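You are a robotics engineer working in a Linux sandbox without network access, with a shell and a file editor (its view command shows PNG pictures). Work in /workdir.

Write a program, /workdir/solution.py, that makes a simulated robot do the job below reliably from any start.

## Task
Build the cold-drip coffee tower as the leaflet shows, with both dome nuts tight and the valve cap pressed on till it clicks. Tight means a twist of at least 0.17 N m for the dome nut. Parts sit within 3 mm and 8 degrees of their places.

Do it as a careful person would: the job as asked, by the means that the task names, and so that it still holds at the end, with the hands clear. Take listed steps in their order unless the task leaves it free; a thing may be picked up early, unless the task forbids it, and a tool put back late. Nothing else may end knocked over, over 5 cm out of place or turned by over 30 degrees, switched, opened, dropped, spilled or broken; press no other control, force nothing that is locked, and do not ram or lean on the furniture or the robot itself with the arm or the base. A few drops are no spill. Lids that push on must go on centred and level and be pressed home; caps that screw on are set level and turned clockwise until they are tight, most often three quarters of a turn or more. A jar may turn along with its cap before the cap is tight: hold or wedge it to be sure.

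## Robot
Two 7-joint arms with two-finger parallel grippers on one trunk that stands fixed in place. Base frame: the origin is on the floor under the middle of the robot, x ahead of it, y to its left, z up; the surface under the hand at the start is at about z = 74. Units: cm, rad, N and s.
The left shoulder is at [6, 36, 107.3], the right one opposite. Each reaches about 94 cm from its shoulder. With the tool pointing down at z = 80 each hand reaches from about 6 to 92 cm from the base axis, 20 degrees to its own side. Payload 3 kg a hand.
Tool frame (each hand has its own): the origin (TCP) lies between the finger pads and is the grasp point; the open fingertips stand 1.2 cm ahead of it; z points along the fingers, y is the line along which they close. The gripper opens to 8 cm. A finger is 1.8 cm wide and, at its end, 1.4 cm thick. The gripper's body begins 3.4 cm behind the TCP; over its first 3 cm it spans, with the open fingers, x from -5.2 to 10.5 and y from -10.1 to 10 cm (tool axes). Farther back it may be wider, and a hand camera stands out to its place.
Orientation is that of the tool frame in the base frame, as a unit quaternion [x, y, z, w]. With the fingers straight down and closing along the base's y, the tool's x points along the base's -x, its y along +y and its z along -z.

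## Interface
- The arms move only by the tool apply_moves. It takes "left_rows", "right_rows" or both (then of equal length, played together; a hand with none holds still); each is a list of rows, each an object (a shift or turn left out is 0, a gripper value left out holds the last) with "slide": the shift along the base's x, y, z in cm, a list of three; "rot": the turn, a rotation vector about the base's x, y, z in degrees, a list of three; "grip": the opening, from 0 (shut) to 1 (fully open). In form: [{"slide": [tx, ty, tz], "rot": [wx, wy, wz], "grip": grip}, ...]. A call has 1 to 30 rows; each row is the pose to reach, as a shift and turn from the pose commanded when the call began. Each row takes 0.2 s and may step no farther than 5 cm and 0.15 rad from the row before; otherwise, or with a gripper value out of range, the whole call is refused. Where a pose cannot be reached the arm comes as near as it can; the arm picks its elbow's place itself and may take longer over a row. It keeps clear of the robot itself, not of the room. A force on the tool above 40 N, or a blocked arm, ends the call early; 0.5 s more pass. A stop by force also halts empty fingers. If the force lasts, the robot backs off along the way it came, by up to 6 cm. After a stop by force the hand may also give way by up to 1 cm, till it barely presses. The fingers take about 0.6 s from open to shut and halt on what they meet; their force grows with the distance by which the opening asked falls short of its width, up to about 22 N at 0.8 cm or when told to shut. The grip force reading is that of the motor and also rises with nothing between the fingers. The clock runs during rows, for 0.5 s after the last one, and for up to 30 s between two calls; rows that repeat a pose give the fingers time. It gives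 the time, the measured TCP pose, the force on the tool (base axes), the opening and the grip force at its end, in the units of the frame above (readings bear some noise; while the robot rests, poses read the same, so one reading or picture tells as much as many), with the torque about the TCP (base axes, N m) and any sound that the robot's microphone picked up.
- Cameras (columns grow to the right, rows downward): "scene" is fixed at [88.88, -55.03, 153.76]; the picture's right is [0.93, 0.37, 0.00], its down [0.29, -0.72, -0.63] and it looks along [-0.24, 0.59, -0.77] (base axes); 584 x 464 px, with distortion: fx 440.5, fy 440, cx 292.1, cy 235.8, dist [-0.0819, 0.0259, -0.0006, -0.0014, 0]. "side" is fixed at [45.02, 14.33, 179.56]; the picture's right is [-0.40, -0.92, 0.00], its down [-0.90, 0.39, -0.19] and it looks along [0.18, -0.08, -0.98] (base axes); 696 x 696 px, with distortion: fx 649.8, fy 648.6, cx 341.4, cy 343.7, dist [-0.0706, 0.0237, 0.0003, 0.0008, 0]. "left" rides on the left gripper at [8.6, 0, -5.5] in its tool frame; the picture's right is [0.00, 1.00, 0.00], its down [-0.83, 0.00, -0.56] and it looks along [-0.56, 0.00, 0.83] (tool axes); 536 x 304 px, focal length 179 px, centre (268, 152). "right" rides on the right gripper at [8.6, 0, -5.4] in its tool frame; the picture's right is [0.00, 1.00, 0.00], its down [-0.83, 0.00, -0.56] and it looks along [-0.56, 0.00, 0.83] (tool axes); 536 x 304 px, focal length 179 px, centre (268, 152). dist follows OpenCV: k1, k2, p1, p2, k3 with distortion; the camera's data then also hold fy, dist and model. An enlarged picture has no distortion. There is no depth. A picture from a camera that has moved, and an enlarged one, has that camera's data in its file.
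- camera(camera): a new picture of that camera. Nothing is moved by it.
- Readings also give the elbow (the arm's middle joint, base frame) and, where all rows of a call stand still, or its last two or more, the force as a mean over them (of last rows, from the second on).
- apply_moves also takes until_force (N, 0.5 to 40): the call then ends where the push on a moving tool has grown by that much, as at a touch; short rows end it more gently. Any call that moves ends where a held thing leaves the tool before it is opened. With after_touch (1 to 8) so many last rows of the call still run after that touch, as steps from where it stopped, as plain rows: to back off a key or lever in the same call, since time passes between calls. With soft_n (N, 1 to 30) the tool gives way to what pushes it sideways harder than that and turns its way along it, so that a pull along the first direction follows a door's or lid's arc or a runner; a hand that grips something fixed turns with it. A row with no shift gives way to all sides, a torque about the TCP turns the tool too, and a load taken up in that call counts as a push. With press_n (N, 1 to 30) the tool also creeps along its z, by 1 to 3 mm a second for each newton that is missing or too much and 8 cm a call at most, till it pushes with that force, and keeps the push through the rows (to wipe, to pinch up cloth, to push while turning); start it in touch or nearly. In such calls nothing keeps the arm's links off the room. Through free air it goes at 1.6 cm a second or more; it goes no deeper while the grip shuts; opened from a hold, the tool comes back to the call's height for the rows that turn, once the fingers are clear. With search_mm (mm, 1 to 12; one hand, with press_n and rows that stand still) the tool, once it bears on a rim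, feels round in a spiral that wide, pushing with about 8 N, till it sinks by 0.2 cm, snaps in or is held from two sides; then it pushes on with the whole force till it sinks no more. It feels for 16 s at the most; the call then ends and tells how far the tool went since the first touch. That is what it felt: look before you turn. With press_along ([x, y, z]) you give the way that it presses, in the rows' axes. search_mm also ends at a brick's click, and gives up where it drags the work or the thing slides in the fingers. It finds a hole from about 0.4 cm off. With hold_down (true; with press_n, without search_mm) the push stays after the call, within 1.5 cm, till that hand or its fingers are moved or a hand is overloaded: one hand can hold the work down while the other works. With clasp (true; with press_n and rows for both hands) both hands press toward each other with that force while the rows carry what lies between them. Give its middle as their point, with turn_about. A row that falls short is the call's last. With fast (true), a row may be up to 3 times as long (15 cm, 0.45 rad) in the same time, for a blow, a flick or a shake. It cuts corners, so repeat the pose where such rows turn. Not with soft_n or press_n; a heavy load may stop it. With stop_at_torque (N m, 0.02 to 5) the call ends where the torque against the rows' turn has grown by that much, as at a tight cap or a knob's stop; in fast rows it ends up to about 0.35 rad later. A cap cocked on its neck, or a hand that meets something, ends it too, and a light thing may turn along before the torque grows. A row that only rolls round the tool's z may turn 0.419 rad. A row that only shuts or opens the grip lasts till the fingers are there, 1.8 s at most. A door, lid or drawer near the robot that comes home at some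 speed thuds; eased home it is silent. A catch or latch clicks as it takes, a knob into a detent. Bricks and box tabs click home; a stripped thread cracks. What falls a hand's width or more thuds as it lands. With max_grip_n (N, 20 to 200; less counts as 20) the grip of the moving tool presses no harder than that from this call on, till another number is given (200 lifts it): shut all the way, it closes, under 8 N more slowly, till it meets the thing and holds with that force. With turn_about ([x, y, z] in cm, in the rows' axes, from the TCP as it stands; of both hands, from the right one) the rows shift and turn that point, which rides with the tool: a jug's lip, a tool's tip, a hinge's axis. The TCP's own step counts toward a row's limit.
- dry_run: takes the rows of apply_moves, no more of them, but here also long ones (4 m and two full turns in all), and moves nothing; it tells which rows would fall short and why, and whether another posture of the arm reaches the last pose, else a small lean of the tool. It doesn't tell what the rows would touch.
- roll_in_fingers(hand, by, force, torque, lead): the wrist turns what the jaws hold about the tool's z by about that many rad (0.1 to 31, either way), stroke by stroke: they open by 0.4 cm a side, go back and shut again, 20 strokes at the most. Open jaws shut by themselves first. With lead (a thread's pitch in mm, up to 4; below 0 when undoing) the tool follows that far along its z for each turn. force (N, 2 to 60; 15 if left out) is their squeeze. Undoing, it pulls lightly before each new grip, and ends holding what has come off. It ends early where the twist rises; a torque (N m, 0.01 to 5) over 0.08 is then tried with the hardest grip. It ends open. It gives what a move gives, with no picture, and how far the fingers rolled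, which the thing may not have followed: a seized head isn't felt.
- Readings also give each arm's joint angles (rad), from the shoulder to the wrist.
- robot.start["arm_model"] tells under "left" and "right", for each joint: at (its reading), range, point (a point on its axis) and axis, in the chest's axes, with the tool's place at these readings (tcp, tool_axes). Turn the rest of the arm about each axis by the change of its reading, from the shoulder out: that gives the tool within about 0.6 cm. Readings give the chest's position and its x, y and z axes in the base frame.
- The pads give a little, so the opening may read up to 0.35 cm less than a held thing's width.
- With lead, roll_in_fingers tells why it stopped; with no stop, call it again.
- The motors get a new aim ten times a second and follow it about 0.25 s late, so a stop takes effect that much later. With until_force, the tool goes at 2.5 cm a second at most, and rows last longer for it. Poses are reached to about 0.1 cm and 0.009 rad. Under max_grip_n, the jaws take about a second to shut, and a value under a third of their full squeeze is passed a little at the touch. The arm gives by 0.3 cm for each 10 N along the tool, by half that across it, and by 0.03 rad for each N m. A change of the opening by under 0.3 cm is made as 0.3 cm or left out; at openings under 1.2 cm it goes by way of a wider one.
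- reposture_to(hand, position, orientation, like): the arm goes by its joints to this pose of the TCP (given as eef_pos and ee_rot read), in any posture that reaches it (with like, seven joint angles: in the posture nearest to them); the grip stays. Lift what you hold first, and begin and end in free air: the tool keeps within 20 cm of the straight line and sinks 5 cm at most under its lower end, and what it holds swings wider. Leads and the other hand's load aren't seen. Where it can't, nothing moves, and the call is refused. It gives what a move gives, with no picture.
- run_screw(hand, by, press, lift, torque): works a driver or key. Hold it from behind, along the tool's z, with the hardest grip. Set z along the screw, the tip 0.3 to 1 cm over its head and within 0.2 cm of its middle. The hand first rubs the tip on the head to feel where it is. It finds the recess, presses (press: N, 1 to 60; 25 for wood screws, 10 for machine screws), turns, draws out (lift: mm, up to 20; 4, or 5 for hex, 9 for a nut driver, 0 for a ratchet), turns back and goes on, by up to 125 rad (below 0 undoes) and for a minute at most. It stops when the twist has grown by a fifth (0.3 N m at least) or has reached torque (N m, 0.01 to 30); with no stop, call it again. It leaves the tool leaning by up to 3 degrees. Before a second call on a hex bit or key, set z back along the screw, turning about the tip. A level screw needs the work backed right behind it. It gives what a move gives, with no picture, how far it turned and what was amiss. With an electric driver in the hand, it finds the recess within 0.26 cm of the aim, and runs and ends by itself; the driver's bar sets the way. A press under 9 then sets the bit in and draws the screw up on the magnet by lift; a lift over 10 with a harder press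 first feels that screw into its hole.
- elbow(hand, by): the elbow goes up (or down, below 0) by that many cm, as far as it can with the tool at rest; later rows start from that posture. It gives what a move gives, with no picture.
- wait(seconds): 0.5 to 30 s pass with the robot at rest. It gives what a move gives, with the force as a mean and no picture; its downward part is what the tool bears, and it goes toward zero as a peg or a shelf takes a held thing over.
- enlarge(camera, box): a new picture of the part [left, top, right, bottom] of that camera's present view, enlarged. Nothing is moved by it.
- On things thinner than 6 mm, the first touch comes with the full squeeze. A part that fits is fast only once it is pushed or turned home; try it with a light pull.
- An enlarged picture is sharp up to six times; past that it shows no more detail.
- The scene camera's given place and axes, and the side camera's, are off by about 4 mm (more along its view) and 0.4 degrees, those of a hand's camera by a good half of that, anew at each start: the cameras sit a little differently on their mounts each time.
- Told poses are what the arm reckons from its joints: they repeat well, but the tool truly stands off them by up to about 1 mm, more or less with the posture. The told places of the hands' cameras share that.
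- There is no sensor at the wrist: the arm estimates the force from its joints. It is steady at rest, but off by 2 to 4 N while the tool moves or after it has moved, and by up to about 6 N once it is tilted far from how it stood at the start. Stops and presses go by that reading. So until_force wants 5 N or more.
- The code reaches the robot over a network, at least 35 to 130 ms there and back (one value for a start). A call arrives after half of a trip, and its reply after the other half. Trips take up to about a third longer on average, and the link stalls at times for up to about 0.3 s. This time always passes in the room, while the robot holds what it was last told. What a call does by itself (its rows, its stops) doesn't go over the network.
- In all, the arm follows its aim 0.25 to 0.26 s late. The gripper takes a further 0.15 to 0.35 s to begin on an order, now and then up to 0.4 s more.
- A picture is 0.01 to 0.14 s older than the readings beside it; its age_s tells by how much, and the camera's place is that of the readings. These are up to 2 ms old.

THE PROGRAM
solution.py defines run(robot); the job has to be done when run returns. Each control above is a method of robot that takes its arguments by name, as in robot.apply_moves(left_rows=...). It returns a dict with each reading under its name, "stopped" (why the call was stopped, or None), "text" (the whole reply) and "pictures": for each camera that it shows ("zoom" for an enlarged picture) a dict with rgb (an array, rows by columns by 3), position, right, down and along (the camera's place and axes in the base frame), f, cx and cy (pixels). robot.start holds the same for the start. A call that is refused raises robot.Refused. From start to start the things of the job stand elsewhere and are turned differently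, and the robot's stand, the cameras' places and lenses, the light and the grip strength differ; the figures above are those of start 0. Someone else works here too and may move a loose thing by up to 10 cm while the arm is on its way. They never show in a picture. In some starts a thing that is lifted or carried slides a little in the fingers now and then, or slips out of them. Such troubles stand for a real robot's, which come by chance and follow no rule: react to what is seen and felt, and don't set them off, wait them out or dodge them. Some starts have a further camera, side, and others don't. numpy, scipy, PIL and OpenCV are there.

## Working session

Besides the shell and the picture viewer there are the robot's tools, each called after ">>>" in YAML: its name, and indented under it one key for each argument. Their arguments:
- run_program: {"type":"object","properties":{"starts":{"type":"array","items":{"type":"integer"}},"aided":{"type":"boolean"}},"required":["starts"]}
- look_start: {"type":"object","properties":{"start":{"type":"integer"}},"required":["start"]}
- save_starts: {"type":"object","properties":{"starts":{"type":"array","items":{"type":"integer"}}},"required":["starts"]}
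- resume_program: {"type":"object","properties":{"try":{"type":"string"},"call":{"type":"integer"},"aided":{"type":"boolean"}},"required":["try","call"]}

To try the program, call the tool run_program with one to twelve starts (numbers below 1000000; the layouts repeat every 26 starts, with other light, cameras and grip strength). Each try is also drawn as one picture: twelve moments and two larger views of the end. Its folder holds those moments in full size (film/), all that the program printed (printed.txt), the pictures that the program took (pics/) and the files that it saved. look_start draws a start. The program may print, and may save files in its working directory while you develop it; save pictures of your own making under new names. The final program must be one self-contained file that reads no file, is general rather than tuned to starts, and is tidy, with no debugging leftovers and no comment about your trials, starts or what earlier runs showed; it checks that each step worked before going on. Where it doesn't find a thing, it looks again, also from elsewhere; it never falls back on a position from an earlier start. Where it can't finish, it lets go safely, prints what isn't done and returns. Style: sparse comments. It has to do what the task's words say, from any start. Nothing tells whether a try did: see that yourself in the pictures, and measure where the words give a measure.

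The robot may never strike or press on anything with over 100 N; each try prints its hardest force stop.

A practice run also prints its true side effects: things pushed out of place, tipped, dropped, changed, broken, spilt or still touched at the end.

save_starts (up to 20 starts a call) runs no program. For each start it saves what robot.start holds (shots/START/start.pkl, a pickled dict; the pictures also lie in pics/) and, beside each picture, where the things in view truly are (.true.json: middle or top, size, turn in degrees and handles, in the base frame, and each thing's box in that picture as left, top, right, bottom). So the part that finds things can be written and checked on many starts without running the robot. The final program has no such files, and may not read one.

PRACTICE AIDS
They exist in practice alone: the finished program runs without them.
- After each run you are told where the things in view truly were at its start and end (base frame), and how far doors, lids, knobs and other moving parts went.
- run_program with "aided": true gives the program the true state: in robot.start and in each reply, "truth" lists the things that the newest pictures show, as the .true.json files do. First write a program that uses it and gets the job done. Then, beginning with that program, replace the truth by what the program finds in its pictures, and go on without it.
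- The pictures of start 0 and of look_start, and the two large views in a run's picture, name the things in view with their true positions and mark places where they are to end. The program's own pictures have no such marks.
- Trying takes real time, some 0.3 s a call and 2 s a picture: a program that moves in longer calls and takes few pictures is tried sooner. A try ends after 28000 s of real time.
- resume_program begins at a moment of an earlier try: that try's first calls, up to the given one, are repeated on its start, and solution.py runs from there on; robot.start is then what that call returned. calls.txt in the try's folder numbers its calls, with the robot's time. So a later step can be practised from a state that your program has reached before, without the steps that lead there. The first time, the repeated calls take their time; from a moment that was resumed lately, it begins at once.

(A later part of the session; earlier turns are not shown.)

View /workdir/runs/039_start214/film.png

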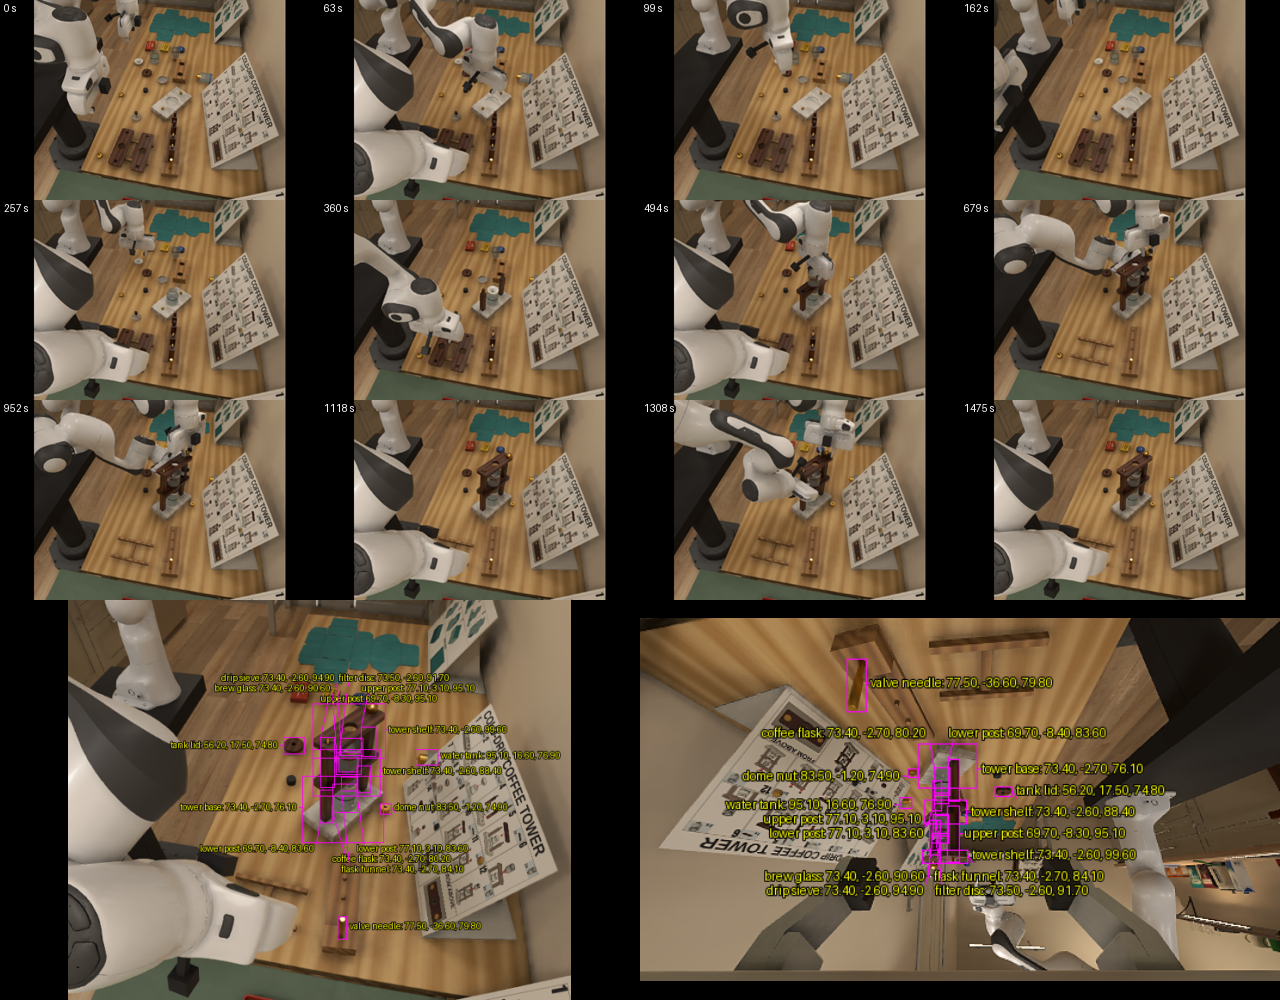

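View /workdir/runs/039_start218/film.png

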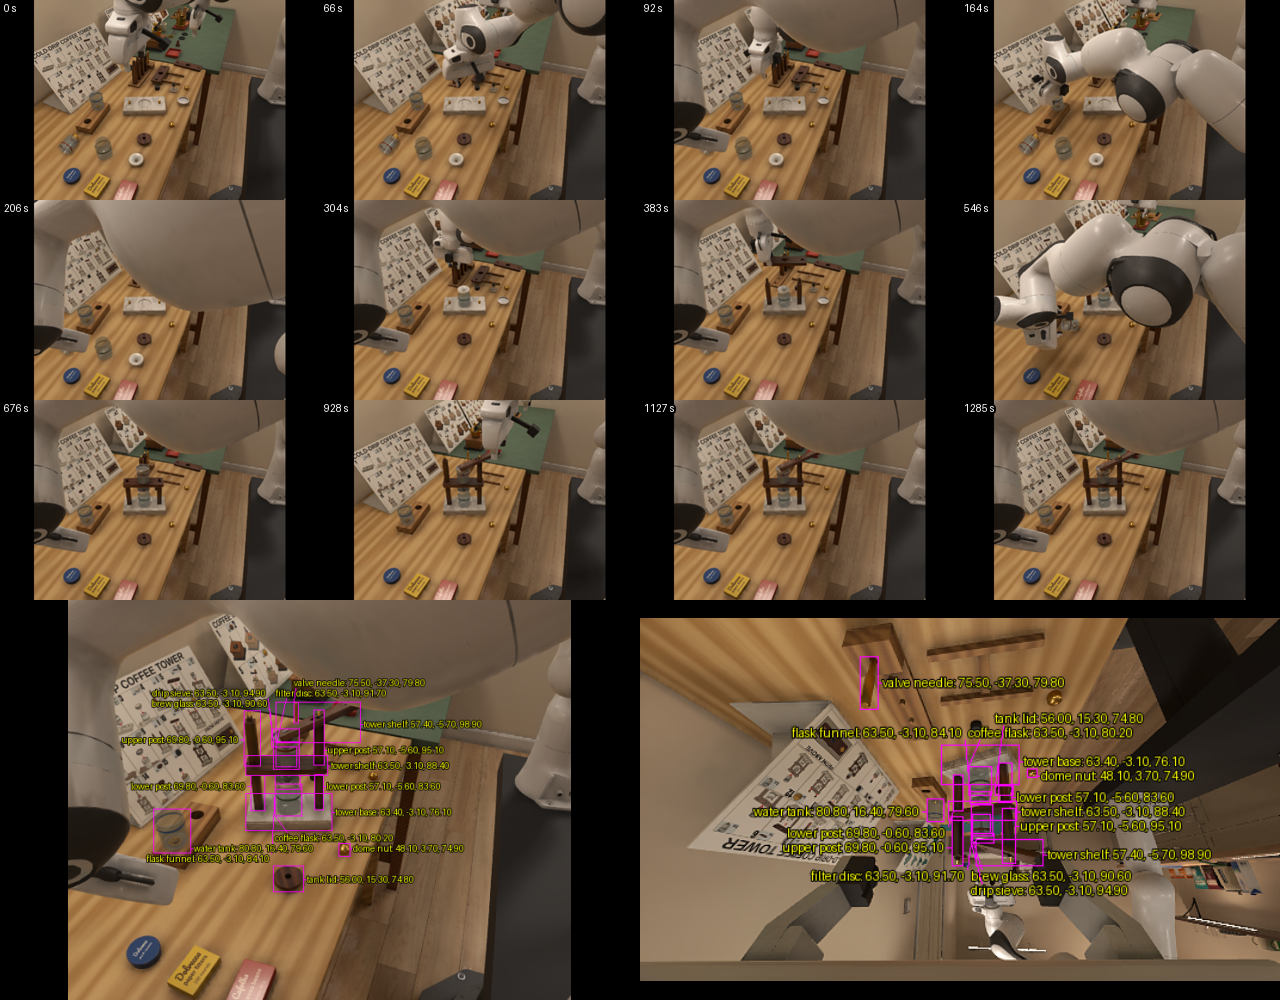

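```bash
cd /workdir; sed -n '1466,1940p' solution.py
```

```text
class World:
    """What is known of the table, and the moves that keep clear of it."""

    def __init__(self, robot):
        self.rig = Rig(robot)
        self.tower, self.loose, self.fixtures, self.missing, self.phantoms = [], [], [], [], []
        self.clutter, self.area, self.before, self.held, self.grasped = None, None, None, {}, None

    def bodies(self, *but):
        return [body for body in self.tower + self.loose + self.fixtures if body not in but]

    def round_about(self, *but):
        """All that may hide a thing."""
        return self.bodies(*but) + self.in_hands()

    def scene(self, hand, *but):
        idle = other(hand)
        balls = self.rig.arms[idle].all_balls(self.rig.joints(idle), self.rig.width(idle))
        return Scene(self.bodies(*but), balls, self.clutter)

    def travel(self, hand, goal, opening=None):
        rig, balls = self.rig, hand_balls(max(opening or 0, self.rig.width(hand)))
        if hand in self.held:
            part, hold = self.held[hand]
            balls = np.vstack([balls, np.insert(part.at(inverse(hold)).skin(), 3, 0, 1)])
        for T in rig.arms[hand].route(rig.joints(hand), rig.tool(hand), goal, self.scene(hand), balls):
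            rig.move(hand, T, opening, 3.0 if hand in self.held else 4.5)

    def park(self, hand):
        rig, arm = self.rig, self.rig.arms[hand]
        if not rig.parked(hand) or rig.width(hand) < 7.5:
            self.travel(hand, arm.home, 8.0)
        if np.abs(rig.joints(hand) - arm.home_joints).max() > 0.15:
            rig.reposture(hand)

    def photograph(self, shift):
        """Views of the whole table, by hand."""
        rig, views = self.rig, {hand: [] for hand in HANDS}
        z = max([112] + [body.T[2, 3] + body.height + 6 for body in self.tower])
        rig.move_both({hand: lifted(rig.tool(hand), z) for hand in HANDS})
        for spots in SURVEY:
            rig.move_both({hand: pose(np.r_[spot + shift, z], DOWN) for hand, spot in zip(HANDS, spots)})
            for hand in HANDS:
                views[hand].append(rig.panorama(hand))
        rig.move_both({hand: lifted(rig.arms[hand].home, z) for hand in HANDS})
        for hand in HANDS:
            self.park(hand)
        return views

    def calibrate(self, hand, base, wide):
        rig, close = self.rig, []
        near, far = (vantages(rig.arms[hand], base.centre, distance, self.scene(hand), 3) for distance in (27, 41))
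        for T in near + far[::-1]:
            self.travel(hand, T)
            close.append(rig.look(hand, base.skin()))
        self.park(hand)
        close.append(rig.look(hand, base.skin()))
        mount, quality = calibrate(base.at(base.T), close + wide, self.bodies(base))
        if len(close) < 4 or quality < 0.45:
            raise Trouble(f'the {hand} camera could not be calibrated')
        rig.mounts[hand] = mount
        for view in wide:
            view.T = view.told @ mount

    def find(self, views):
        """Looks for the missing things. Of those that were seen before, the surest is taken first."""
        def locate(body):
            return Survey(views, self.bodies(), self.before, self.phantoms).locate(body)

        guesses = {body: locate(body) for body in self.missing if body.T is not None}
        for body in sorted(self.missing, key=lambda body: -guesses[body].worth if guesses.get(body) else 0):
            seen = guesses.get(body)
            if body.T is None or seen and any(together(seen, part, 2.5) for part in self.loose):
                seen = locate(body)
            if seen:
                self.missing.remove(body)
                body.T, body.origin, body.worth = seen.T, seen.T, seen.worth
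                if body.kind == 'full rack':
                    self.fixtures.append(Body('rack', body.T))
                    self.loose += [Body(kind, body.T @ pose((x, 0, z))) for kind, x, z in RACKED]
                else:
                    group = self.tower if body.kind == 'base' else self.loose if body.kind in GRIPS else self.fixtures
                    group.append(body)

    def take_stock(self, views):
        self.tower, self.loose, self.fixtures, self.missing = [], [], [], [Body(kind) for kind in KIT]
        self.find(views)
        if not self.tower:
            raise Trouble('the base is not to be seen')

    def recheck(self, views):
        """Fits all things anew. Parts that no longer show as well as they did count as missing."""
        for body in [self.tower[0]] + [body for body in self.fixtures if body.kind in ('holder', 'rack')]:
            seen = body.at(body.T)
            if refit(seen, views, self.bodies(body)) < 0.4:
                seen = Survey(views, self.bodies(body, *self.tower * (body.kind == 'base'))).locate(body) or body
            if body.kind != 'base':
                body.T = seen.T
            elif np.abs(seen.skin() - body.skin()).max() > 0.5:
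                self.move_tower(seen.T @ pose(R=spin(Z, 180 * (seen.T[:, 0] @ body.T[:, 0] < 0))))
        for part in [part for part in self.loose if part.worth]:
            seen = part.at(part.T)
            if part.worth < np.inf and refit(seen, views, self.bodies(part)) > min(part.worth - 0.1, 0.85):
                part.T = seen.T
            else:
                self.loose.remove(part)
                self.missing.append(part)

    def survey(self, first=0):
        """Looks over the table, and again from elsewhere while a part is missing."""
        for shift in np.roll(SURVEY_SHIFTS, -first, 0):
            by_hand = self.photograph(shift)
            views = by_hand['left'] + by_hand['right']
            if self.area is None:
                self.take_stock(views)
                for hand in HANDS:
                    self.calibrate(hand, self.tower[0], by_hand[hand])
                self.take_stock(views)
                feet = np.vstack([body.skin() for body in self.bodies() if body.kind != 'leaflet'])
                self.area = cv2.convexHull(np.float32(feet[:, :2]))
            else:
                self.recheck(views)
                self.find(views)
            self.clutter = clutter_map(views, self.bodies())
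            if all(body.kind in ('rest', 'holder', 'leaflet') for body in self.missing):
                self.before = self.before or Survey(views, [body.at(body.T) for body in self.bodies()])
                break
        for view in self.before.views if self.before else ():
            view.cache.clear()

    def track_base(self, hand):
        """Follows the base with all that stands on it, if the camera has it in view."""
        base = self.tower[0]
        if self.rig.sees(hand, base.skin()):
            seen, view, others = base.at(base.T), self.rig.look(hand, base.skin()), self.round_about(base)
            share = fit(seen, [view], others, motions_at(base.centre, [0.7 * Z], [0.2 * X, 0.2 * Y]), 0.5)
            if share > 0.3:
                self.move_tower(seen.T)
            elif share < 0.2 and len(view.edges(base, others, 0.3)[0]) > 100:
                raise Trouble('the base is no longer where it was')

    def move_tower(self, T):
        move = T @ inverse(self.tower[0].T)
        for body in self.tower:
            body.T = move @ body.T

    def in_hands(self):
        return [part.at(self.rig.tool(hand) @ inverse(hold)) for hand, (part, hold) in self.held.items()]

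    def track(self, members, views):
        """Fits members of the tower, which may lean and turn a little in their seats."""
        for body in members:
            turns = [] if body.kind == 'base' else [0.8 * X, 0.8 * Y]
            turns += [] if body.kind in ROUND else [(1.5 if body.kind == 'upper post' else 0.7) * Z]
            seen = body.at(body.T)
            motions = motions_at(body.T[:3, 3], turns, [0.1 * X, 0.1 * Y])
            guesses = leanings(body) if body is self.tower[-1] else []
            if best_fit(seen, guesses, views, self.round_about(body), motions, 0.3) > 0.25:
                body.T = seen.T

    def track_held(self, hand, views):
        """Fits the part in the fingers. It stays square between the pads, but may slide and swing there."""
        (part, hold), tool = self.held[hand], self.rig.tool(hand)
        if self.rig.width(hand) < GRIPS[part.kind].width - 0.75:
            raise Trouble(f'the {part.kind} has slid down to its narrow end')
        across, closing, along = tool[:3, :3].T
        down = closing * closing[2] - Z
        level, large = np.cross(closing, down), part.radius > 2
        motions = motions_at(tool[:3, 3], [(2 if large else 0.7) * closing, 0.25 * across],
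                             [0.3 * down, 0.06 * across, 0.06 * along])
        sunk, side, swing = ((0, 0.6, 1.2, -0.6, 1.9), (0, 0.6, -0.6), (0, 8, -8, 17, -17, 28, -28, 42, -42))
        likely = product(sunk[:3], side[:1], swing[:3 if large else 1])
        unlikely = product(sunk, side, swing) if large else product(sunk[:2], side[:1], swing)
        for slips in (list(likely)[1:], list(unlikely)[1:]):
            part.T = tool @ inverse(hold)
            guesses = [shifted(turned(part.T, spin(closing, swing), tool[:3, 3]), sunk * down + side * level)
                       for sunk, side, swing in slips] + [tool @ inverse(self.grasped)]
            handicaps = [0.15 if side or swing else 0.1 for _, side, swing in slips] + [0.01]
            share = best_fit(part, guesses, views, self.bodies(), motions, 0.35, handicaps)
            if share > part.fair_share - 0.08:
                break
        if share < 0.2:
            raise Trouble(f'the {part.kind} is not seen in the fingers')
        self.held[hand] = part, inverse(part.T) @ tool


# ---------------------------------------------------------------- building

HOVER = 2.2
TIGHT = 0.19
THREAD = 6.1 * 360
AWKWARD = 8
ATTEMPTS = 6
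RETRY_SHIFTS = np.array([(0, 0, 0), (0, 0, 0), (0.17, 0, 0), (-0.17, 0, 0), (0, 0.17, 0), (0, -0.17, 0)])


class Builder(World):
    def __init__(self, robot):
        super().__init__(robot)
        self.tried, self.doubts = [], []

    def place_of(self, step):
        kind, side, z = STEPS[step]
        return Body(kind, self.tower[0].T @ pose((side * POST_X, 0, z)))

    def parents(self, step):
        return [self.tower[k] for k in PARENTS[step]]

    def mouth(self, step, body):
        """Where a member of the tower takes the part of that step."""
        place = self.place_of(step)
        x = POST_X * round(carry(inverse(body.T), place.T[:3, 3])[0] / POST_X) * (body.width > POST_X)
        return np.r_[carry(body.T, (x, 0, 3.0 if place.kind == 'needle' else body.height))[:2], place.T[2, 3]]

    def seat_of(self, step, end):
        """The planned end pose, brought onto the parts that take it as they now stand."""
        kind, parents = STEPS[step][0], self.parents(step)
        mouths = [self.mouth(step, body) for body in parents[:2 if kind == 'shelf' else 1]]
        line = mouths[0] - mouths[1] if kind == 'shelf' else parents[0].T[:3, 0]
        turn = 0 if kind in ROUND else (np.degrees(np.arctan2(line[1], line[0])) - yaw_of(end) + 45) % 90 - 45
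        return pose(np.mean(mouths, 0), spin(Z, turn) @ end[:3, :3])

    def goal(self, step, scene, tower):
        place, grip = self.place_of(step), GRIPS[STEPS[step][0]]
        released = place.at(shifted(place.T, grip.drop * Z))
        site = self.rig.arms, released, scene, grip.depth + HOVER - grip.drop, retreat(place)
        if place.kind != 'nut':
            return Site(*site)
        posts = [body for body in tower if body.kind == 'upper post']
        return NutSite(sorted(posts, key=lambda post: post is not tower[PARENTS[step][0]]), *site)

    def at_seat(self, part, within=1.5):
        return together(part, self.place_of(len(self.tower) - 1), within)

    def gets_shut_in(self, part):
        """Whether the tower is going to rise in front of a part that stands close to the leaflet."""
        ahead, aside, _ = part.centre - self.tower[0].centre
        cramped = any(body.kind == 'leaflet' and body.distance(part.centre) < 13 for body in self.fixtures)
        late = part.kind in ('glass', 'filter', 'sieve', 'nut', 'tank', 'lid', 'cap')
        return late and len(self.tower) < 5 and cramped and ahead > 5 and abs(aside) < 13

    def near_hand(self):
        return 'left' if self.tower[0].T[1, 3] > 0 else 'right'

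    def plan(self, step, tower, loose):
        """The part that is best taken for a step, its ways to its place, and that place."""
        parts, options = [part for part in loose if part.kind == STEPS[step][0]], []
        for part in [part for part in parts if together(part, self.place_of(step))] or parts:
            rest = [body for body in loose if body is not part]
            scene = Scene(tower + rest + self.fixtures, clutter=self.clutter)
            goal = self.goal(step, scene, tower)
            if is_on_stud(part, goal.part):
                part.T = pose(part.T[:3, 3], goal.part.T[:3, :3])
                return part, transfers(goal, goal), goal
            blocked = any(covers(body, part) or goal.part.distance(body.skin()).min() < 0 for body in rest)
            options.append((part, [] if blocked else transfers(Site(self.rig.arms, part, scene), goal), goal))
        if not options:
            raise Trouble(f'no {STEPS[step][0]} is found')
        return min(options, key=lambda option: (price(option[1]), -option[0].centre[2]))

    def prospects(self):
        """The loose parts with their places, and the cost of bringing them there when their turn comes."""
        tower, loose, found = list(self.tower), list(self.loose), []
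        for step in range(len(tower) - 1, len(STEPS)):
            if any(part.kind == STEPS[step][0] for part in loose):
                part, ways, goal = self.plan(step, tower, loose)
                loose.remove(part)
                found.append((part, goal, price(ways)))
            tower.append(self.place_of(step))
        return found

    def spots(self, kind, others, leaning, shunned):
        """Poses in which a part could be put down for a while, the handiest first, each with the pose
        that it settles in."""
        for holder in self.fixtures:
            for x in (4.6, -4.6) if kind in VESSELS and holder.kind == 'holder' else ():
                if all(body.distance(carry(holder.T, (x, 0, 6))) > 3.3 for body in others if body is not holder):
                    yield (holder.T @ pose((x, 0, 0.9)),) * 2
        grid = np.stack(np.meshgrid(np.arange(36, 90), np.arange(-52, 53), TABLE + 1.0, indexing='ij'), -1)[:, :, 0]
        inside = np.apply_along_axis(lambda point: cv2.pointPolygonTest(self.area, point[:2], True), 2, grid)
        gaps = [body.distance(grid + rise * Z) for body in others for rise in (0, 2)]
        gaps += [body.distance(grid) - 8 for body in shunned]
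        room = np.float32(np.min(gaps + [Scene([], clutter=self.clutter).room(grid) + 1, inside + 1.5], 0))
        effort = np.hypot(grid[..., 0] - 56, grid[..., 1] / 2) / 4
        for rest, settled in staging_rests(Body(kind), leaning):
            found = []
            for yaw in range(0, 360 if any(rest) else 1 if kind in ROUND else 180, 45):
                poses = [resting(kind, (*tilts, 0), yaw).T for tilts in (rest, settled)]
                outline = cv2.convexHull(np.int32(np.round(Body(kind, poses[0]).skin()[:, 1::-1]) + 12))
                gap = cv2.erode(room, cv2.fillConvexPoly(np.zeros((25, 25), np.uint8), outline, 1))
                cost = np.where(gap > 0.8, effort - np.minimum(gap, 6), np.inf)
                for _ in range(10 if rest == settled else 4):
                    if np.isfinite(cost.min()):
                        spot = grid.reshape(-1, 3)[cost.argmin()]
                        found.append((cost.min(), tuple(shifted(T, spot * (1, 1, 0)) for T in poses)))
                        cost[np.linalg.norm(grid - spot, axis=2) < 11] = np.inf
            yield from (poses for _, poses in sorted(found, key=lambda pair: pair[0]))

    def stopover(self, source, goal, now, shunned=(), leaning=False):
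        """The ways to a spot on the table from which a part is brought to its goal at less cost than now."""
        arms, part, best = self.rig.arms, source.part, (now - 1, [])
        for T, settled in self.spots(part.kind, source.scene.bodies, leaning, shunned):
            ways = transfers(source, Site(arms, part.at(T), source.scene), (6, 9, 9, 0)[:3 + leaning])
            if price(ways) < best[0]:
                onward = transfers(Site(arms, part.at(settled), goal.scene), goal, (6, 0))
                best = min(best, (max(price(ways), price(onward)), ways), key=lambda pair: pair[0])
            if best[1] and best[0] < (9 if now > 1.5 * AWKWARD else 5.5):
                break
        return best[1]

    def stage(self, part, goal, now, shunned=()):
        """Puts a part down where it is easier to bring to its goal from, if there is such a place."""
        if self.at_seat(part) or any(covers(body, part) for body in self.loose if body is not part):
            return False
        source = Site(self.rig.arms, part, Scene(self.bodies(part), clutter=self.clutter))
        ways = self.stopover(source, goal, now, shunned, now > 1.5 * AWKWARD)
        if ways:
            way = self.choose(ways)
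            self.pick(part, way)
        else:
            way = now == np.inf and self.hand_over(part, source, goal, shunned)
        if way:
            self.put_down(way.hand, way.end)
            self.tried = []
            if part.worth == np.inf:
                self.survey()
        return bool(way)

    def hand_over(self, part, source, goal, shunned):
        """Picks up a part that lies the wrong way up and passes it to the other hand. Gives that hand's way."""
        for first in pickups(source) if angle(part.T[:3, 2], Z) > 45 else ():
            site = meeting(self.rig.arms, part, source.scene, first.hand, first.hold)
            ways = site and self.stopover(site, goal, np.inf, shunned)
            if ways:
                break
        else:
            return None
        self.pick(part, self.choose([first]))
        self.pass_on(site, ways[0])
        return ways[0]

    def pass_on(self, site, way):
        rig, grip = self.rig, GRIPS[site.part.kind]
        self.travel(site.giver, site.part.T @ site.hold)
        self.travel(way.hand, backed(site.part.T @ way.hold, BACK_OFF), grip.opening)
        self.look_at_held(site.giver)
        T = self.in_hands()[0].T @ way.hold
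        rig.settle(way.hand, backed(T, BACK_OFF - 2))
        if rig.feel(way.hand, T, 10, 0.5):
            raise Trouble(f'the hand met something on its way to the {site.part.kind}')
        rig.settle(way.hand, T)
        self.close_on(way.hand, site.part)
        self.held[way.hand], self.grasped = (self.held.pop(site.giver)[0], way.hold), way.hold
        self.withdraw(site.giver, grip.opening)
        self.park(site.giver)

    def make_room(self, part, place):
        """Moves aside the nearest thing that may be in the way of a part or of its place."""
        def distance(entry):
            return min(body.distance(entry[0].skin()).min() for body in (part, place))

        near = [entry for entry in self.prospects() if entry[0] is not part and distance(entry) < 8]
        return any(self.stage(body, goal, np.inf, (part, place)) for body, goal, _ in sorted(near, key=distance))

    def choose(self, ways):
        """The best way, counting against it those like it that have just failed."""
        way = min(ways, key=lambda way: way.cost + sum(1 + 2 * (way.number == old.number)
                                                       for old in self.tried if old.hand == way.hand))
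        self.tried.append(way)
        return way

    def close_on(self, hand, part):
        if not -0.65 < self.rig.jaws(hand, 0) - GRIPS[part.kind].width < 0.15:
            raise Trouble(f'the {part.kind} is not in the fingers')

    def grasp(self, part, way):
        rig, hand, grip = self.rig, way.hand, GRIPS[part.kind]
        balls, part.worth = hand_balls(grip.opening), np.inf

        def short_by(distance):
            T = part.T @ way.hold
            lowest = np.min(carry(T, balls[:, :3])[:, 2] - balls[:, 3])
            return backed(shifted(T, max(TABLE + 0.05 - lowest, 0) * Z), distance)

        self.travel(hand, short_by(BACK_OFF), grip.opening)
        for _ in range(3):
            seen, views = part.at(part.T), rig.watch(hand, part.skin())
            worth = refit(seen, views, self.bodies(part), 0.7)
            if worth < (0.22 if part.ringed else 0.45):
                self.phantoms.append(part.at(part.T))
                raise Trouble(f'the {part.kind} is no longer where it was')
            truer = truer_pose(seen, worth, views, self.bodies(part))
            if truer is not None:
                part.T, part.worth = truer, 0
                raise Trouble(f'the {part.kind} does not lie as it seemed to')
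            moved, part.T = np.abs(seen.skin() - part.skin()).max(), seen.T
            rig.settle(hand, short_by(BACK_OFF if moved > 0.5 else BACK_OFF - 1))
            if moved <= 0.5:
                break
        if rig.feel(hand, short_by(0.3), 10, 0.5):
            raise Trouble(f'the hand met something on its way to the {part.kind}')
        rig.settle(hand, short_by(0))
        hold = inverse(part.T) @ rig.tool(hand)
        self.close_on(hand, part)
        self.loose.remove(part)
        self.held[hand], self.grasped = (part, hold), hold

    def pick(self, part, way):
        self.grasp(part, way)
        if self.at_seat(part, 4.5):
            rise = GRIPS[part.kind].depth + HOVER
        else:
            rise, part.origin = LIFT, part.T
        self.rig.move(way.hand, shifted(self.rig.tool(way.hand), rise * Z), step=1.5)
        self.look_at_held(way.hand)

    def look_at_held(self, hand):
        self.track_held(hand, self.rig.watch(hand, self.in_hands()[0].skin()))

    def release(self, hand):
        rig, (part, hold) = self.rig, self.held.pop(hand)
        part.T, part.worth = rig.tool(hand) @ inverse(hold), 0
        self.loose.append(part)
        self.withdraw(hand, GRIPS[part.kind].opening, retreat(part))

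    def withdraw(self, hand, opening, by=BACK_OFF):
        if self.rig.gripping(hand):
            self.rig.jaws(hand, opening)
        self.rig.move(hand, backed(self.rig.tool(hand), by), step=1.5)

    def workable(self, hand, T, rise):
        """Whether the hand can still bring a part to that pose after the part has swung in the fingers."""
        rig, hold = self.rig, self.held[hand][1]
        if np.degrees(np.linalg.norm(difference(hold, self.grasped)[1])) < 6:
            return True
        cost, _ = rig.arms[hand].rate((T @ hold)[None], self.scene(hand), rig.width(hand), rise, 0, -0.2, False)
        return np.isfinite(cost[0])

    def landing(self, hand, end):
        """The pose nearest to the wanted one in which the held part can be put down."""
        part, hold = self.held[hand]
        poses = [shifted(T, max(TABLE - part.at(T).skin()[:, 2].min(), 0) * Z)
                 for T in end @ between(hold, self.grasped, np.linspace(0, 1, 5)) @ inverse(hold)]
        return next((T for T in poses if self.workable(hand, T, LIFT)), poses[-1])

    def put_down(self, hand, wanted):
        rig, part = self.rig, self.held[hand][0]
        self.travel(hand, shifted(self.landing(hand, wanted), LIFT * Z) @ self.held[hand][1])
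        with suppress(Trouble):
            self.look_at_held(hand)
        end = self.landing(hand, wanted)
        deepest = part.at(end).skin()[:, 2].min() - TABLE + 1.2
        for shift in RETRY_SHIFTS[1:]:
            rig.settle(hand, shifted(end, shift + (LIFT - 1) * Z) @ self.held[hand][1])
            if not rig.feel(hand, shifted(end, shift - deepest * Z) @ self.held[hand][1], 6):
                raise Trouble(f'nothing bears the {part.kind}')
            if self.in_hands()[0].T[2, 3] - end[2, 3] < 0.8:
                break
        self.release(hand)
        worth = refit(part, rig.watch(hand, part.skin()), self.bodies(part))
        part.worth = worth if worth > 0.7 and is_borne(part, self.bodies(part)) else np.inf
        self.park(hand)

    def aim(self, hand, step, end):
        """Looks at the held part together with what takes it, and gives its end pose."""
        part, parents = self.in_hands()[0], self.parents(step)
        points = np.vstack([body.skin() for body in parents])
        views = self.rig.watch(hand, np.vstack([part.skin(), points[np.linalg.norm(points - end[:3, 3], axis=1) < 11]]))
        self.track_held(hand, views)
        if part.kind != 'shelf':
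            self.track(parents, views)
        return self.seat_of(step, end)

    def stands(self, hand, end):
        """Whether the held post has gone onto its peg, and not swung or slid past it."""
```

```bash
cd /workdir && python3 - <<'E'
import re,glob
L=[l.split() for l in open('runs/039_start214/calls.txt')]
print(L[:3])
out=[];prev=None
for l in L:
    if not l[0].isdigit(): continue
    n,t,name=int(l[0]),float(l[1]),l[3]
    if t<600: continue
    if name==prev: out[-1][2]+=1
    else: out.append([n,t,1,name])
    prev=name
print(' '.join(f"{n}@{t:.0f}:{name[0]}{c}" for n,t,c,name in out)[:6000])
fs=sorted(glob.glob('runs/039_start214/pics/*.png'),key=lambda f:int(re.findall(r'/(\d+)_',f)[-1]))
print(len(fs), ' '.join(f.split('/')[-1][:-4] for f in fs if int(re.findall(r'/(\d+)_',f)[-1])>560)[:3000])
E
cat runs/039_start214/pics/$(ls runs/039_start214/pics | grep json | tail -1) | head -c 700
```

```text
[['1', '0.1', 's', 'camera'], ['2', '0.1', 's', 'camera'], ['3', '1.5', 's', 'apply_moves']]
494@601:a6 500@606:e2 502@611:a2 504@614:e3 507@615:a1 508@615:e2 510@616:a6 516@624:e2 518@628:a1 519@628:e2 521@636:a1 522@636:e2 524@637:a9 533@646:e2 535@652:a3 538@660:e3 541@661:a10 551@675:e2 553@676:a1 554@677:e1 555@677:a17 572@712:r1 573@713:a6 579@728:c1 580@728:e4 584@728:c1 585@728:e4 589@732:a1 590@732:c1 591@732:e4 595@732:c1 596@732:e4 600@734:a1 601@734:c1 602@734:e4 606@735:c1 607@735:e4 611@738:a1 612@738:c1 613@738:e4 617@738:c1 618@738:e4 622@743:a2 624@746:r1 625@748:a1 626@749:r1 627@752:e2 629@768:a2 631@770:e3 634@772:a10 644@784:e1 645@786:a6 651@801:r1 652@805:a1 653@805:e1 654@808:a1 655@808:e1 656@810:a1 657@810:e1 658@812:a4 662@819:r1 663@829:a2 665@833:c1 666@833:e4 670@833:c1 671@834:e4 675@837:a1 676@837:c1 677@837:e4 681@837:c1 682@837:e4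 686@840:a1 687@840:c1 688@840:e4 692@840:c1 693@840:e4 697@843:a1 698@843:c1 699@844:e4 703@844:c1 704@844:e4 708@848:a2 710@851:r1 711@853:a1 712@854:r1 713@856:e2 715@869:a1 716@869:e2 718@870:a9 727@879:e2 729@884:a2 731@886:e2 733@887:a6 739@894:e2 741@897:a3 744@908:e2 746@909:a9 755@918:e2 757@923:a3 760@931:e3 763@932:a10 773@946:e2 775@948:a1 776@948:e1 777@948:a16 793@993:r1 794@994:a6 800@1009:c1 801@1009:e4 805@1009:c1 806@1009:e4 810@1013:a1 811@1013:c1 812@1013:e4 816@1013:c1 817@1013:e4 821@1016:a1 822@1016:c1 823@1016:e4 827@1016:c1 828@1016:e4 832@1020:a1 833@1020:c1 834@1020:e4 838@1020:c1 839@1020:e4 843@1024:a2 845@1028:r1 846@1029:a1 847@1030:r1 848@1045:e2 850@1062:a2 852@1063:e3 855@1064:a8 863@1075:e1 864@1077:a8 872@1097:c1 873@1097:e4 877@1098:c1 878@1098:e4 882@1101:a1 883@1101:c1 884@1101:e4 888@1101:c1 889@1101:e4 893@1104:a1 894@1104:c1 895@1104:e4 899@1104:c1 900@1104:e4 904@1107:a1 905@1107:c1 906@1107:e4 910@1108:c1 911@1108:e4 915@1112:a2 917@1116:r1 918@1117:a1 919@1118:r1 920@1120:e2 922@1128:a1 923@1128:e1 924@1131:a1 925@1131:e1 926@1133:a1 927@1133:e1 928@1135:a4 932@1142:r1 933@1152:a2 935@1156:c1 936@1156:e4 940@1157:c1 941@1157:e4 945@1160:a1 946@1160:c1 947@1160:e4 951@1160:c1 952@1160:e4 956@1163:a1 957@1163:c1 958@1163:e4 962@1163:c1 963@1163:e4 967@1167:a1 968@1167:c1 969@1167:e4 973@1167:c1 974@1167:e4 978@1172:a2 980@1175:r1 981@1176:a1 982@1177:r1 983@1179:e2 985@1192:a1 986@1192:e2 988@1194:a8 996@1202:e2 998@1208:a5 1003@1218:e3 1006@1219:a8 1014@1232:e2 1016@1233:a1 1017@1233:e1 1018@1233:a121
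503 561_zoom 572_zoom 573_zoom 577_zoom 578_zoom 579_zoom 590_zoom 591_zoom 593_zoom 620_left 621_zoom 622_zoom 623_zoom 624_zoom 625_right 626_zoom 627_zoom 628_zoom 629_zoom 631_left 632_zoom 633_zoom 634_zoom 635_zoom 636_right 637_zoom 638_zoom 639_zoom 640_zoom 642_left 643_zoom 644_zoom 645_zoom 646_zoom 647_right 648_zoom 649_zoom 650_zoom 651_zoom 653_left 654_zoom 655_zoom 656_zoom 657_zoom 658_right 659_zoom 660_zoom 661_zoom 662_zoom 668_zoom 669_zoom 673_zoom 674_zoom 675_zoom 686_zoom 695_zoom 697_zoom 700_zoom 708_left 709_zoom 710_zoom 711_zoom 712_zoom 713_right 714_zoom 715_zoom 716_zoom 717_zoom 719_left 720_zoom 721_zoom 722_zoom 723_zoom 724_right 725_zoom 726_zoom 727_zoom 728_zoom 730_left 731_zoom 732_zoom 733_zoom 734_zoom 735_right 736_zoom 737_zoom 738_zoom 739_zoom 741_left 742_zoom 743_zoom 744_zoom 745_zoom 746_right 747_zoom 748_zoom 749_zoom 750_zoom 757_zoom 758_zoom 760_zoom 761_zoom 771_zoom 772_zoom 775_zoom 776_zoom 783_zoom 784_zoom 789_zoom 790_zoom 800_zoom 801_zoom 805_zoom 806_zoom 807_zoom 818_zoom 819_zoom 821_zoom 847_left 848_zoom 849_zoom 850_zoom 851_zoom 852_right 853_zoom 854_zoom 855_zoom 856_zoom 858_left 859_zoom 860_zoom 861_zoom 862_zoom 863_right 864_zoom 865_zoom 866_zoom 867_zoom 869_left 870_zoom 871_zoom 872_zoom 873_zoom 874_right 875_zoom 876_zoom 877_zoom 878_zoom 880_left 881_zoom 882_zoom 883_zoom 884_zoom 885_right 886_zoom 887_zoom 888_zoom 889_zoom 895_zoom 896_zoom 900_zoom 901_zoom 902_zoom 911_zoom 920_left 921_zoom 922_zoom 923_zoom 924_zoom 925_right 926_zoom 927_zoom 928_zoom 929_zoom 931_left 932_zoom 933_zoom 934_zoom 935_zoom 936_right 937_zoom 938_zoom 939_zoom 940_zoom 942_left 943_zoom 944_zoom 945_zoom 946_zoom 947_right 948_zoom 949_zoom 950_zoom 951_zoom 953_left 954_zoom 955_zoom 956_zoom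 957_zoom 958_right 959_zoom 960_zoom 961_zoom 962_zoom 969_zoom 970_zoom 972_zoom 974_zoom 976_zoom 984_left 985_zoom 986_zoom 987_zoom 988_zoom 989_right 990_zoom 991_zoom 992_zoom 993_zoom 995_left 996_zoom 997_zoom 998_zoom 999_zoom 1000_right 1001_zoom 1002_zoom 1003_zoom 1004_zoom 1006_left 1007_zoom 1008_zoom 1009_zoom 1010_zoom 1011_right 1012_zoom 1013_zoom 1014_zoom 1015_zoom 1017_left 1018_zoom 1019_zoom 1020_zoom 1021_zoom 1022_right 1023_zoom 1024_zoom 1025_zoom 1026_zoom 1033_zoom 1034_zoom 1036_zoom 1037_zoom 1046_zoom 1047_zoom 1053_zoom 1054_zoom 1055_zoom 1064_zoom 1065_zoom 1067_zoom
{"position": [31.44, 13.96, 117.58], "right": [-0.0014, 1.0, 0.0001], "down": [0.8289, 0.0011, 0.5595], "along": [0.5595, 0.0008, -0.8289], "f": 539.8, "cx": 0.1, "cy": 153.5, "age_s": 0.041}
```

```bash
cd /workdir && cat > dev/sheet.py <<'E'
import sys,glob
from PIL import Image, ImageDraw
run=sys.argv[1]; ns=sys.argv[2:]
W,H,C=402,228,3
sheet=Image.new('RGB',(W*C,H*((len(ns)+C-1)//C)))
for i,n in enumerate(ns):
    f=glob.glob(f'runs/{run}/pics/{int(n):03d}_*.png')[0]
    im=Image.open(f).convert('RGB').rotate(180)
    sheet.paste(im.resize((W,H),Image.LANCZOS),(i%C*W,i//C*H))
    ImageDraw.Draw(sheet).text((i%C*W+3,i//C*H+3),n,fill='yellow')
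sheet.save('v/sheet.png')
E
python3 dev/sheet.py 039_start214 572 573 577 578 579 590 591 593 673 674 675 686 695 697 700; ls runs/039_start214/pics | grep png | sort -n | awk -F_ '$1>1066' | tr '\n' ' '; python3 - <<'E'
L=[l.split() for l in open('/workdir/runs/039_start214/calls.txt')]
print(' '.join(f"{l[0]}@{l[1]}" for l in L if l[0].isdigit() and (540<=int(l[0])<=578 or 772<=int(l[0])<=794)))
print(' '.join(f"{l[0]}@{l[1]}" for l in L if l[0].isdigit() and (1017<=int(l[0]))))
E
```

```text
1067_zoom.png 540@660.1 541@661.1 542@661.9 543@662.6 544@665.4 545@666.5 546@667.3 547@668.0 548@668.8 549@673.8 550@675.4 551@675.4 552@675.5 553@676.5 554@676.6 555@677.4 556@679.1 557@681.8 558@683.6 559@688.8 560@689.9 561@694.0 562@695.2 563@697.5 564@698.7 565@699.8 566@701.2 567@703.4 568@705.6 569@707.7 570@709.9 571@710.8 572@711.9 573@713.0 574@714.8 575@716.4 576@722.6 577@723.9 578@728.0 772@946.5 773@946.5 774@946.6 775@947.6 776@947.7 777@948.5 778@949.3 779@950.0 780@951.5 781@965.4 782@967.7 783@969.3 784@974.0 785@979.5 786@980.5 787@982.2 788@984.5 789@986.6 790@988.6 791@990.5 792@991.7 793@992.8 794@993.8
1017@1232.7 1018@1233.4 1019@1234.2 1020@1235.0 1021@1236.8 1022@1241.6 1023@1242.8 1024@1245.3 1025@1246.5 1026@1250.5 1027@1252.2 1028@1254.8 1029@1255.9 1030@1259.1 1031@1260.7 1032@1263.2 1033@1264.2 1034@1266.1 1035@1267.3 1036@1268.4 1037@1269.6 1038@1270.8 1039@1272.0 1040@1272.7 1041@1273.7 1042@1277.0 1043@1278.4 1044@1281.1 1045@1282.3 1046@1285.4 1047@1287.0 1048@1289.5 1049@1290.7 1050@1292.7 1051@1293.8 1052@1294.6 1053@1295.8 1054@1299.0 1055@1300.8 1056@1303.3 1057@1304.3 1058@1307.5 1059@1309.1 1060@1311.8 1061@1313.0 1062@1317.0 1063@1318.5 1064@1321.1 1065@1322.2 1066@1327.4 1067@1328.3 1068@1331.0 1069@1332.2 1070@1335.3 1071@1336.9 1072@1339.4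 1073@1340.6 1074@1343.8 1075@1345.1 1076@1347.8 1077@1349.3 1078@1352.5 1079@1354.0 1080@1356.6 1081@1357.8 1082@1361.7 1083@1363.1 1084@1365.6 1085@1366.8 1086@1370.3 1087@1371.9 1088@1374.5 1089@1375.6 1090@1378.8 1091@1380.8 1092@1383.3 1093@1384.5 1094@1385.9 1095@1387.1 1096@1387.8 1097@1389.0 1098@1392.1 1099@1393.5 1100@1396.0 1101@1397.2 1102@1401.0 1103@1402.3 1104@1404.9 1105@1406.0 1106@1409.4 1107@1410.6 1108@1412.9 1109@1414.1 1110@1419.0 1111@1420.4 1112@1422.9 1113@1423.9 1114@1427.5 1115@1429.2 1116@1431.8 1117@1433.0 1118@1434.5 1119@1435.6 1120@1436.4 1121@1437.5 1122@1440.7 1123@1442.2 1124@1444.8 1125@1446.0 1126@1449.2 1127@1450.6 1128@1453.3 1129@1454.7 1130@1456.3 1131@1458.2 1132@1461.8 1133@1462.8 1134@1464.5 1135@1467.4 1136@1470.1 1137@1472.7 1138@1475.2
```

View /workdir/v/sheet.png

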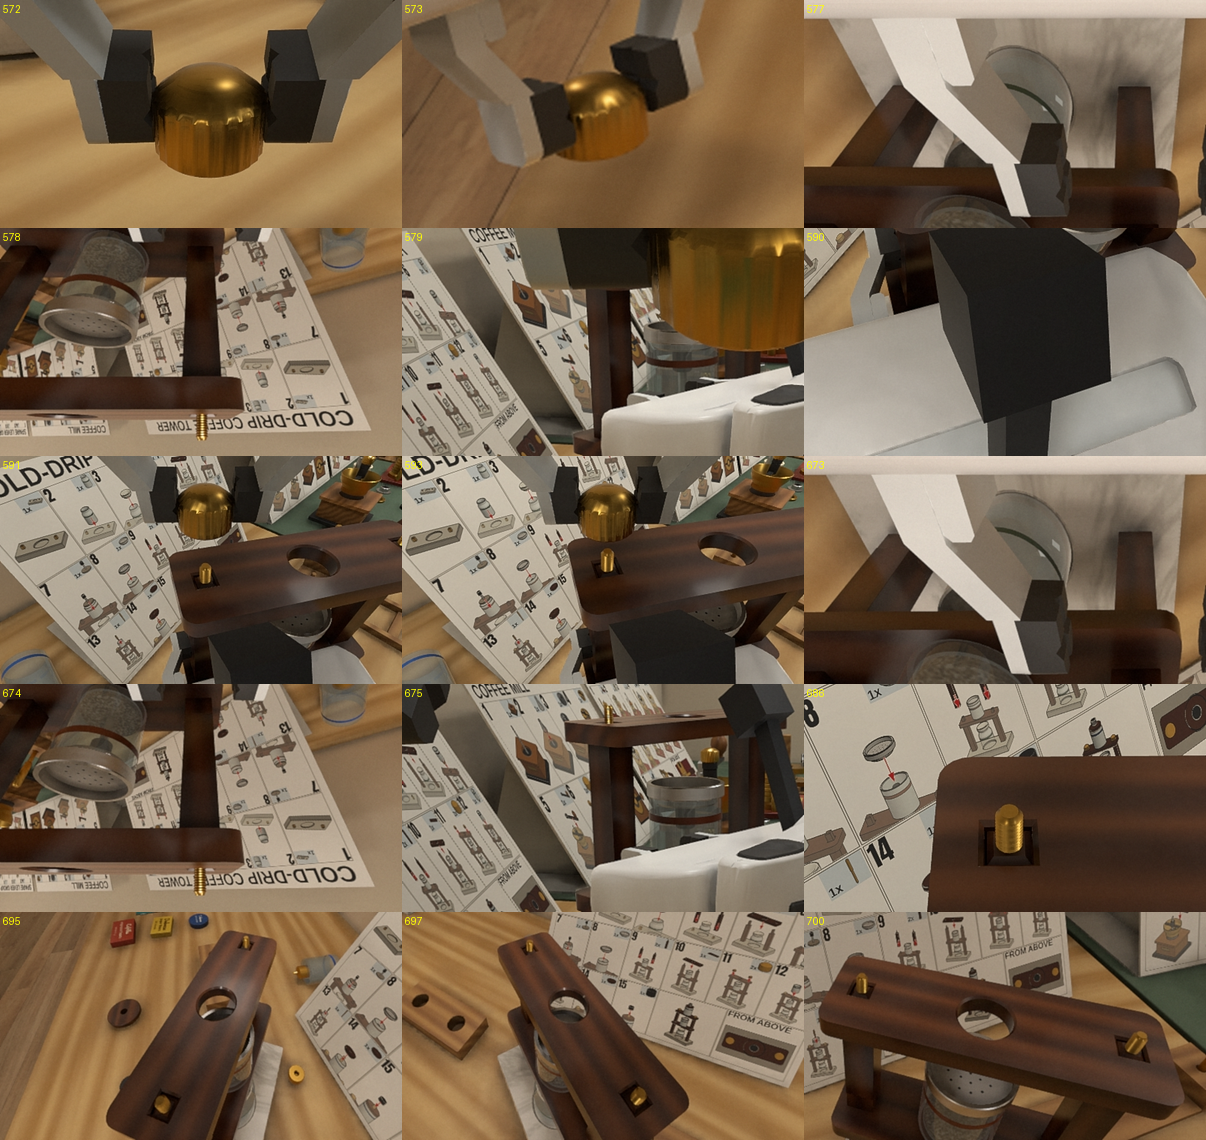

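```bash
cd /workdir && python3 dev/sheet.py 039_start214 800 801 818 819 821 895 896 900 901 902 1036 1037 1046 1047 1054 1064 1065 1067; python3 - <<'E'
from PIL import Image
import glob
fs=sorted(glob.glob('/workdir/runs/039_start214/film/*.png'))
print(fs)
sheet=Image.new('RGB',(1200,600))
for i,f in enumerate(fs[-3:]):
    im=Image.open(f).convert('RGB'); print(im.size)
    sheet.paste(im.crop((280,80,430,305)).resize((400,600),Image.LANCZOS),(i*400,0))
sheet.save('/workdir/v/a.png')
E
```

```text
['/workdir/runs/039_start214/film/00_0s.png', '/workdir/runs/039_start214/film/01_63s.png', '/workdir/runs/039_start214/film/02_99s.png', '/workdir/runs/039_start214/film/03_162s.png', '/workdir/runs/039_start214/film/04_257s.png', '/workdir/runs/039_start214/film/05_360s.png', '/workdir/runs/039_start214/film/06_494s.png', '/workdir/runs/039_start214/film/07_679s.png', '/workdir/runs/039_start214/film/08_952s.png', '/workdir/runs/039_start214/film/09_1118s.png', '/workdir/runs/039_start214/film/10_1308s.png', '/workdir/runs/039_start214/film/11_1475s.png']
(640, 400)
(640, 400)
(640, 400)
```

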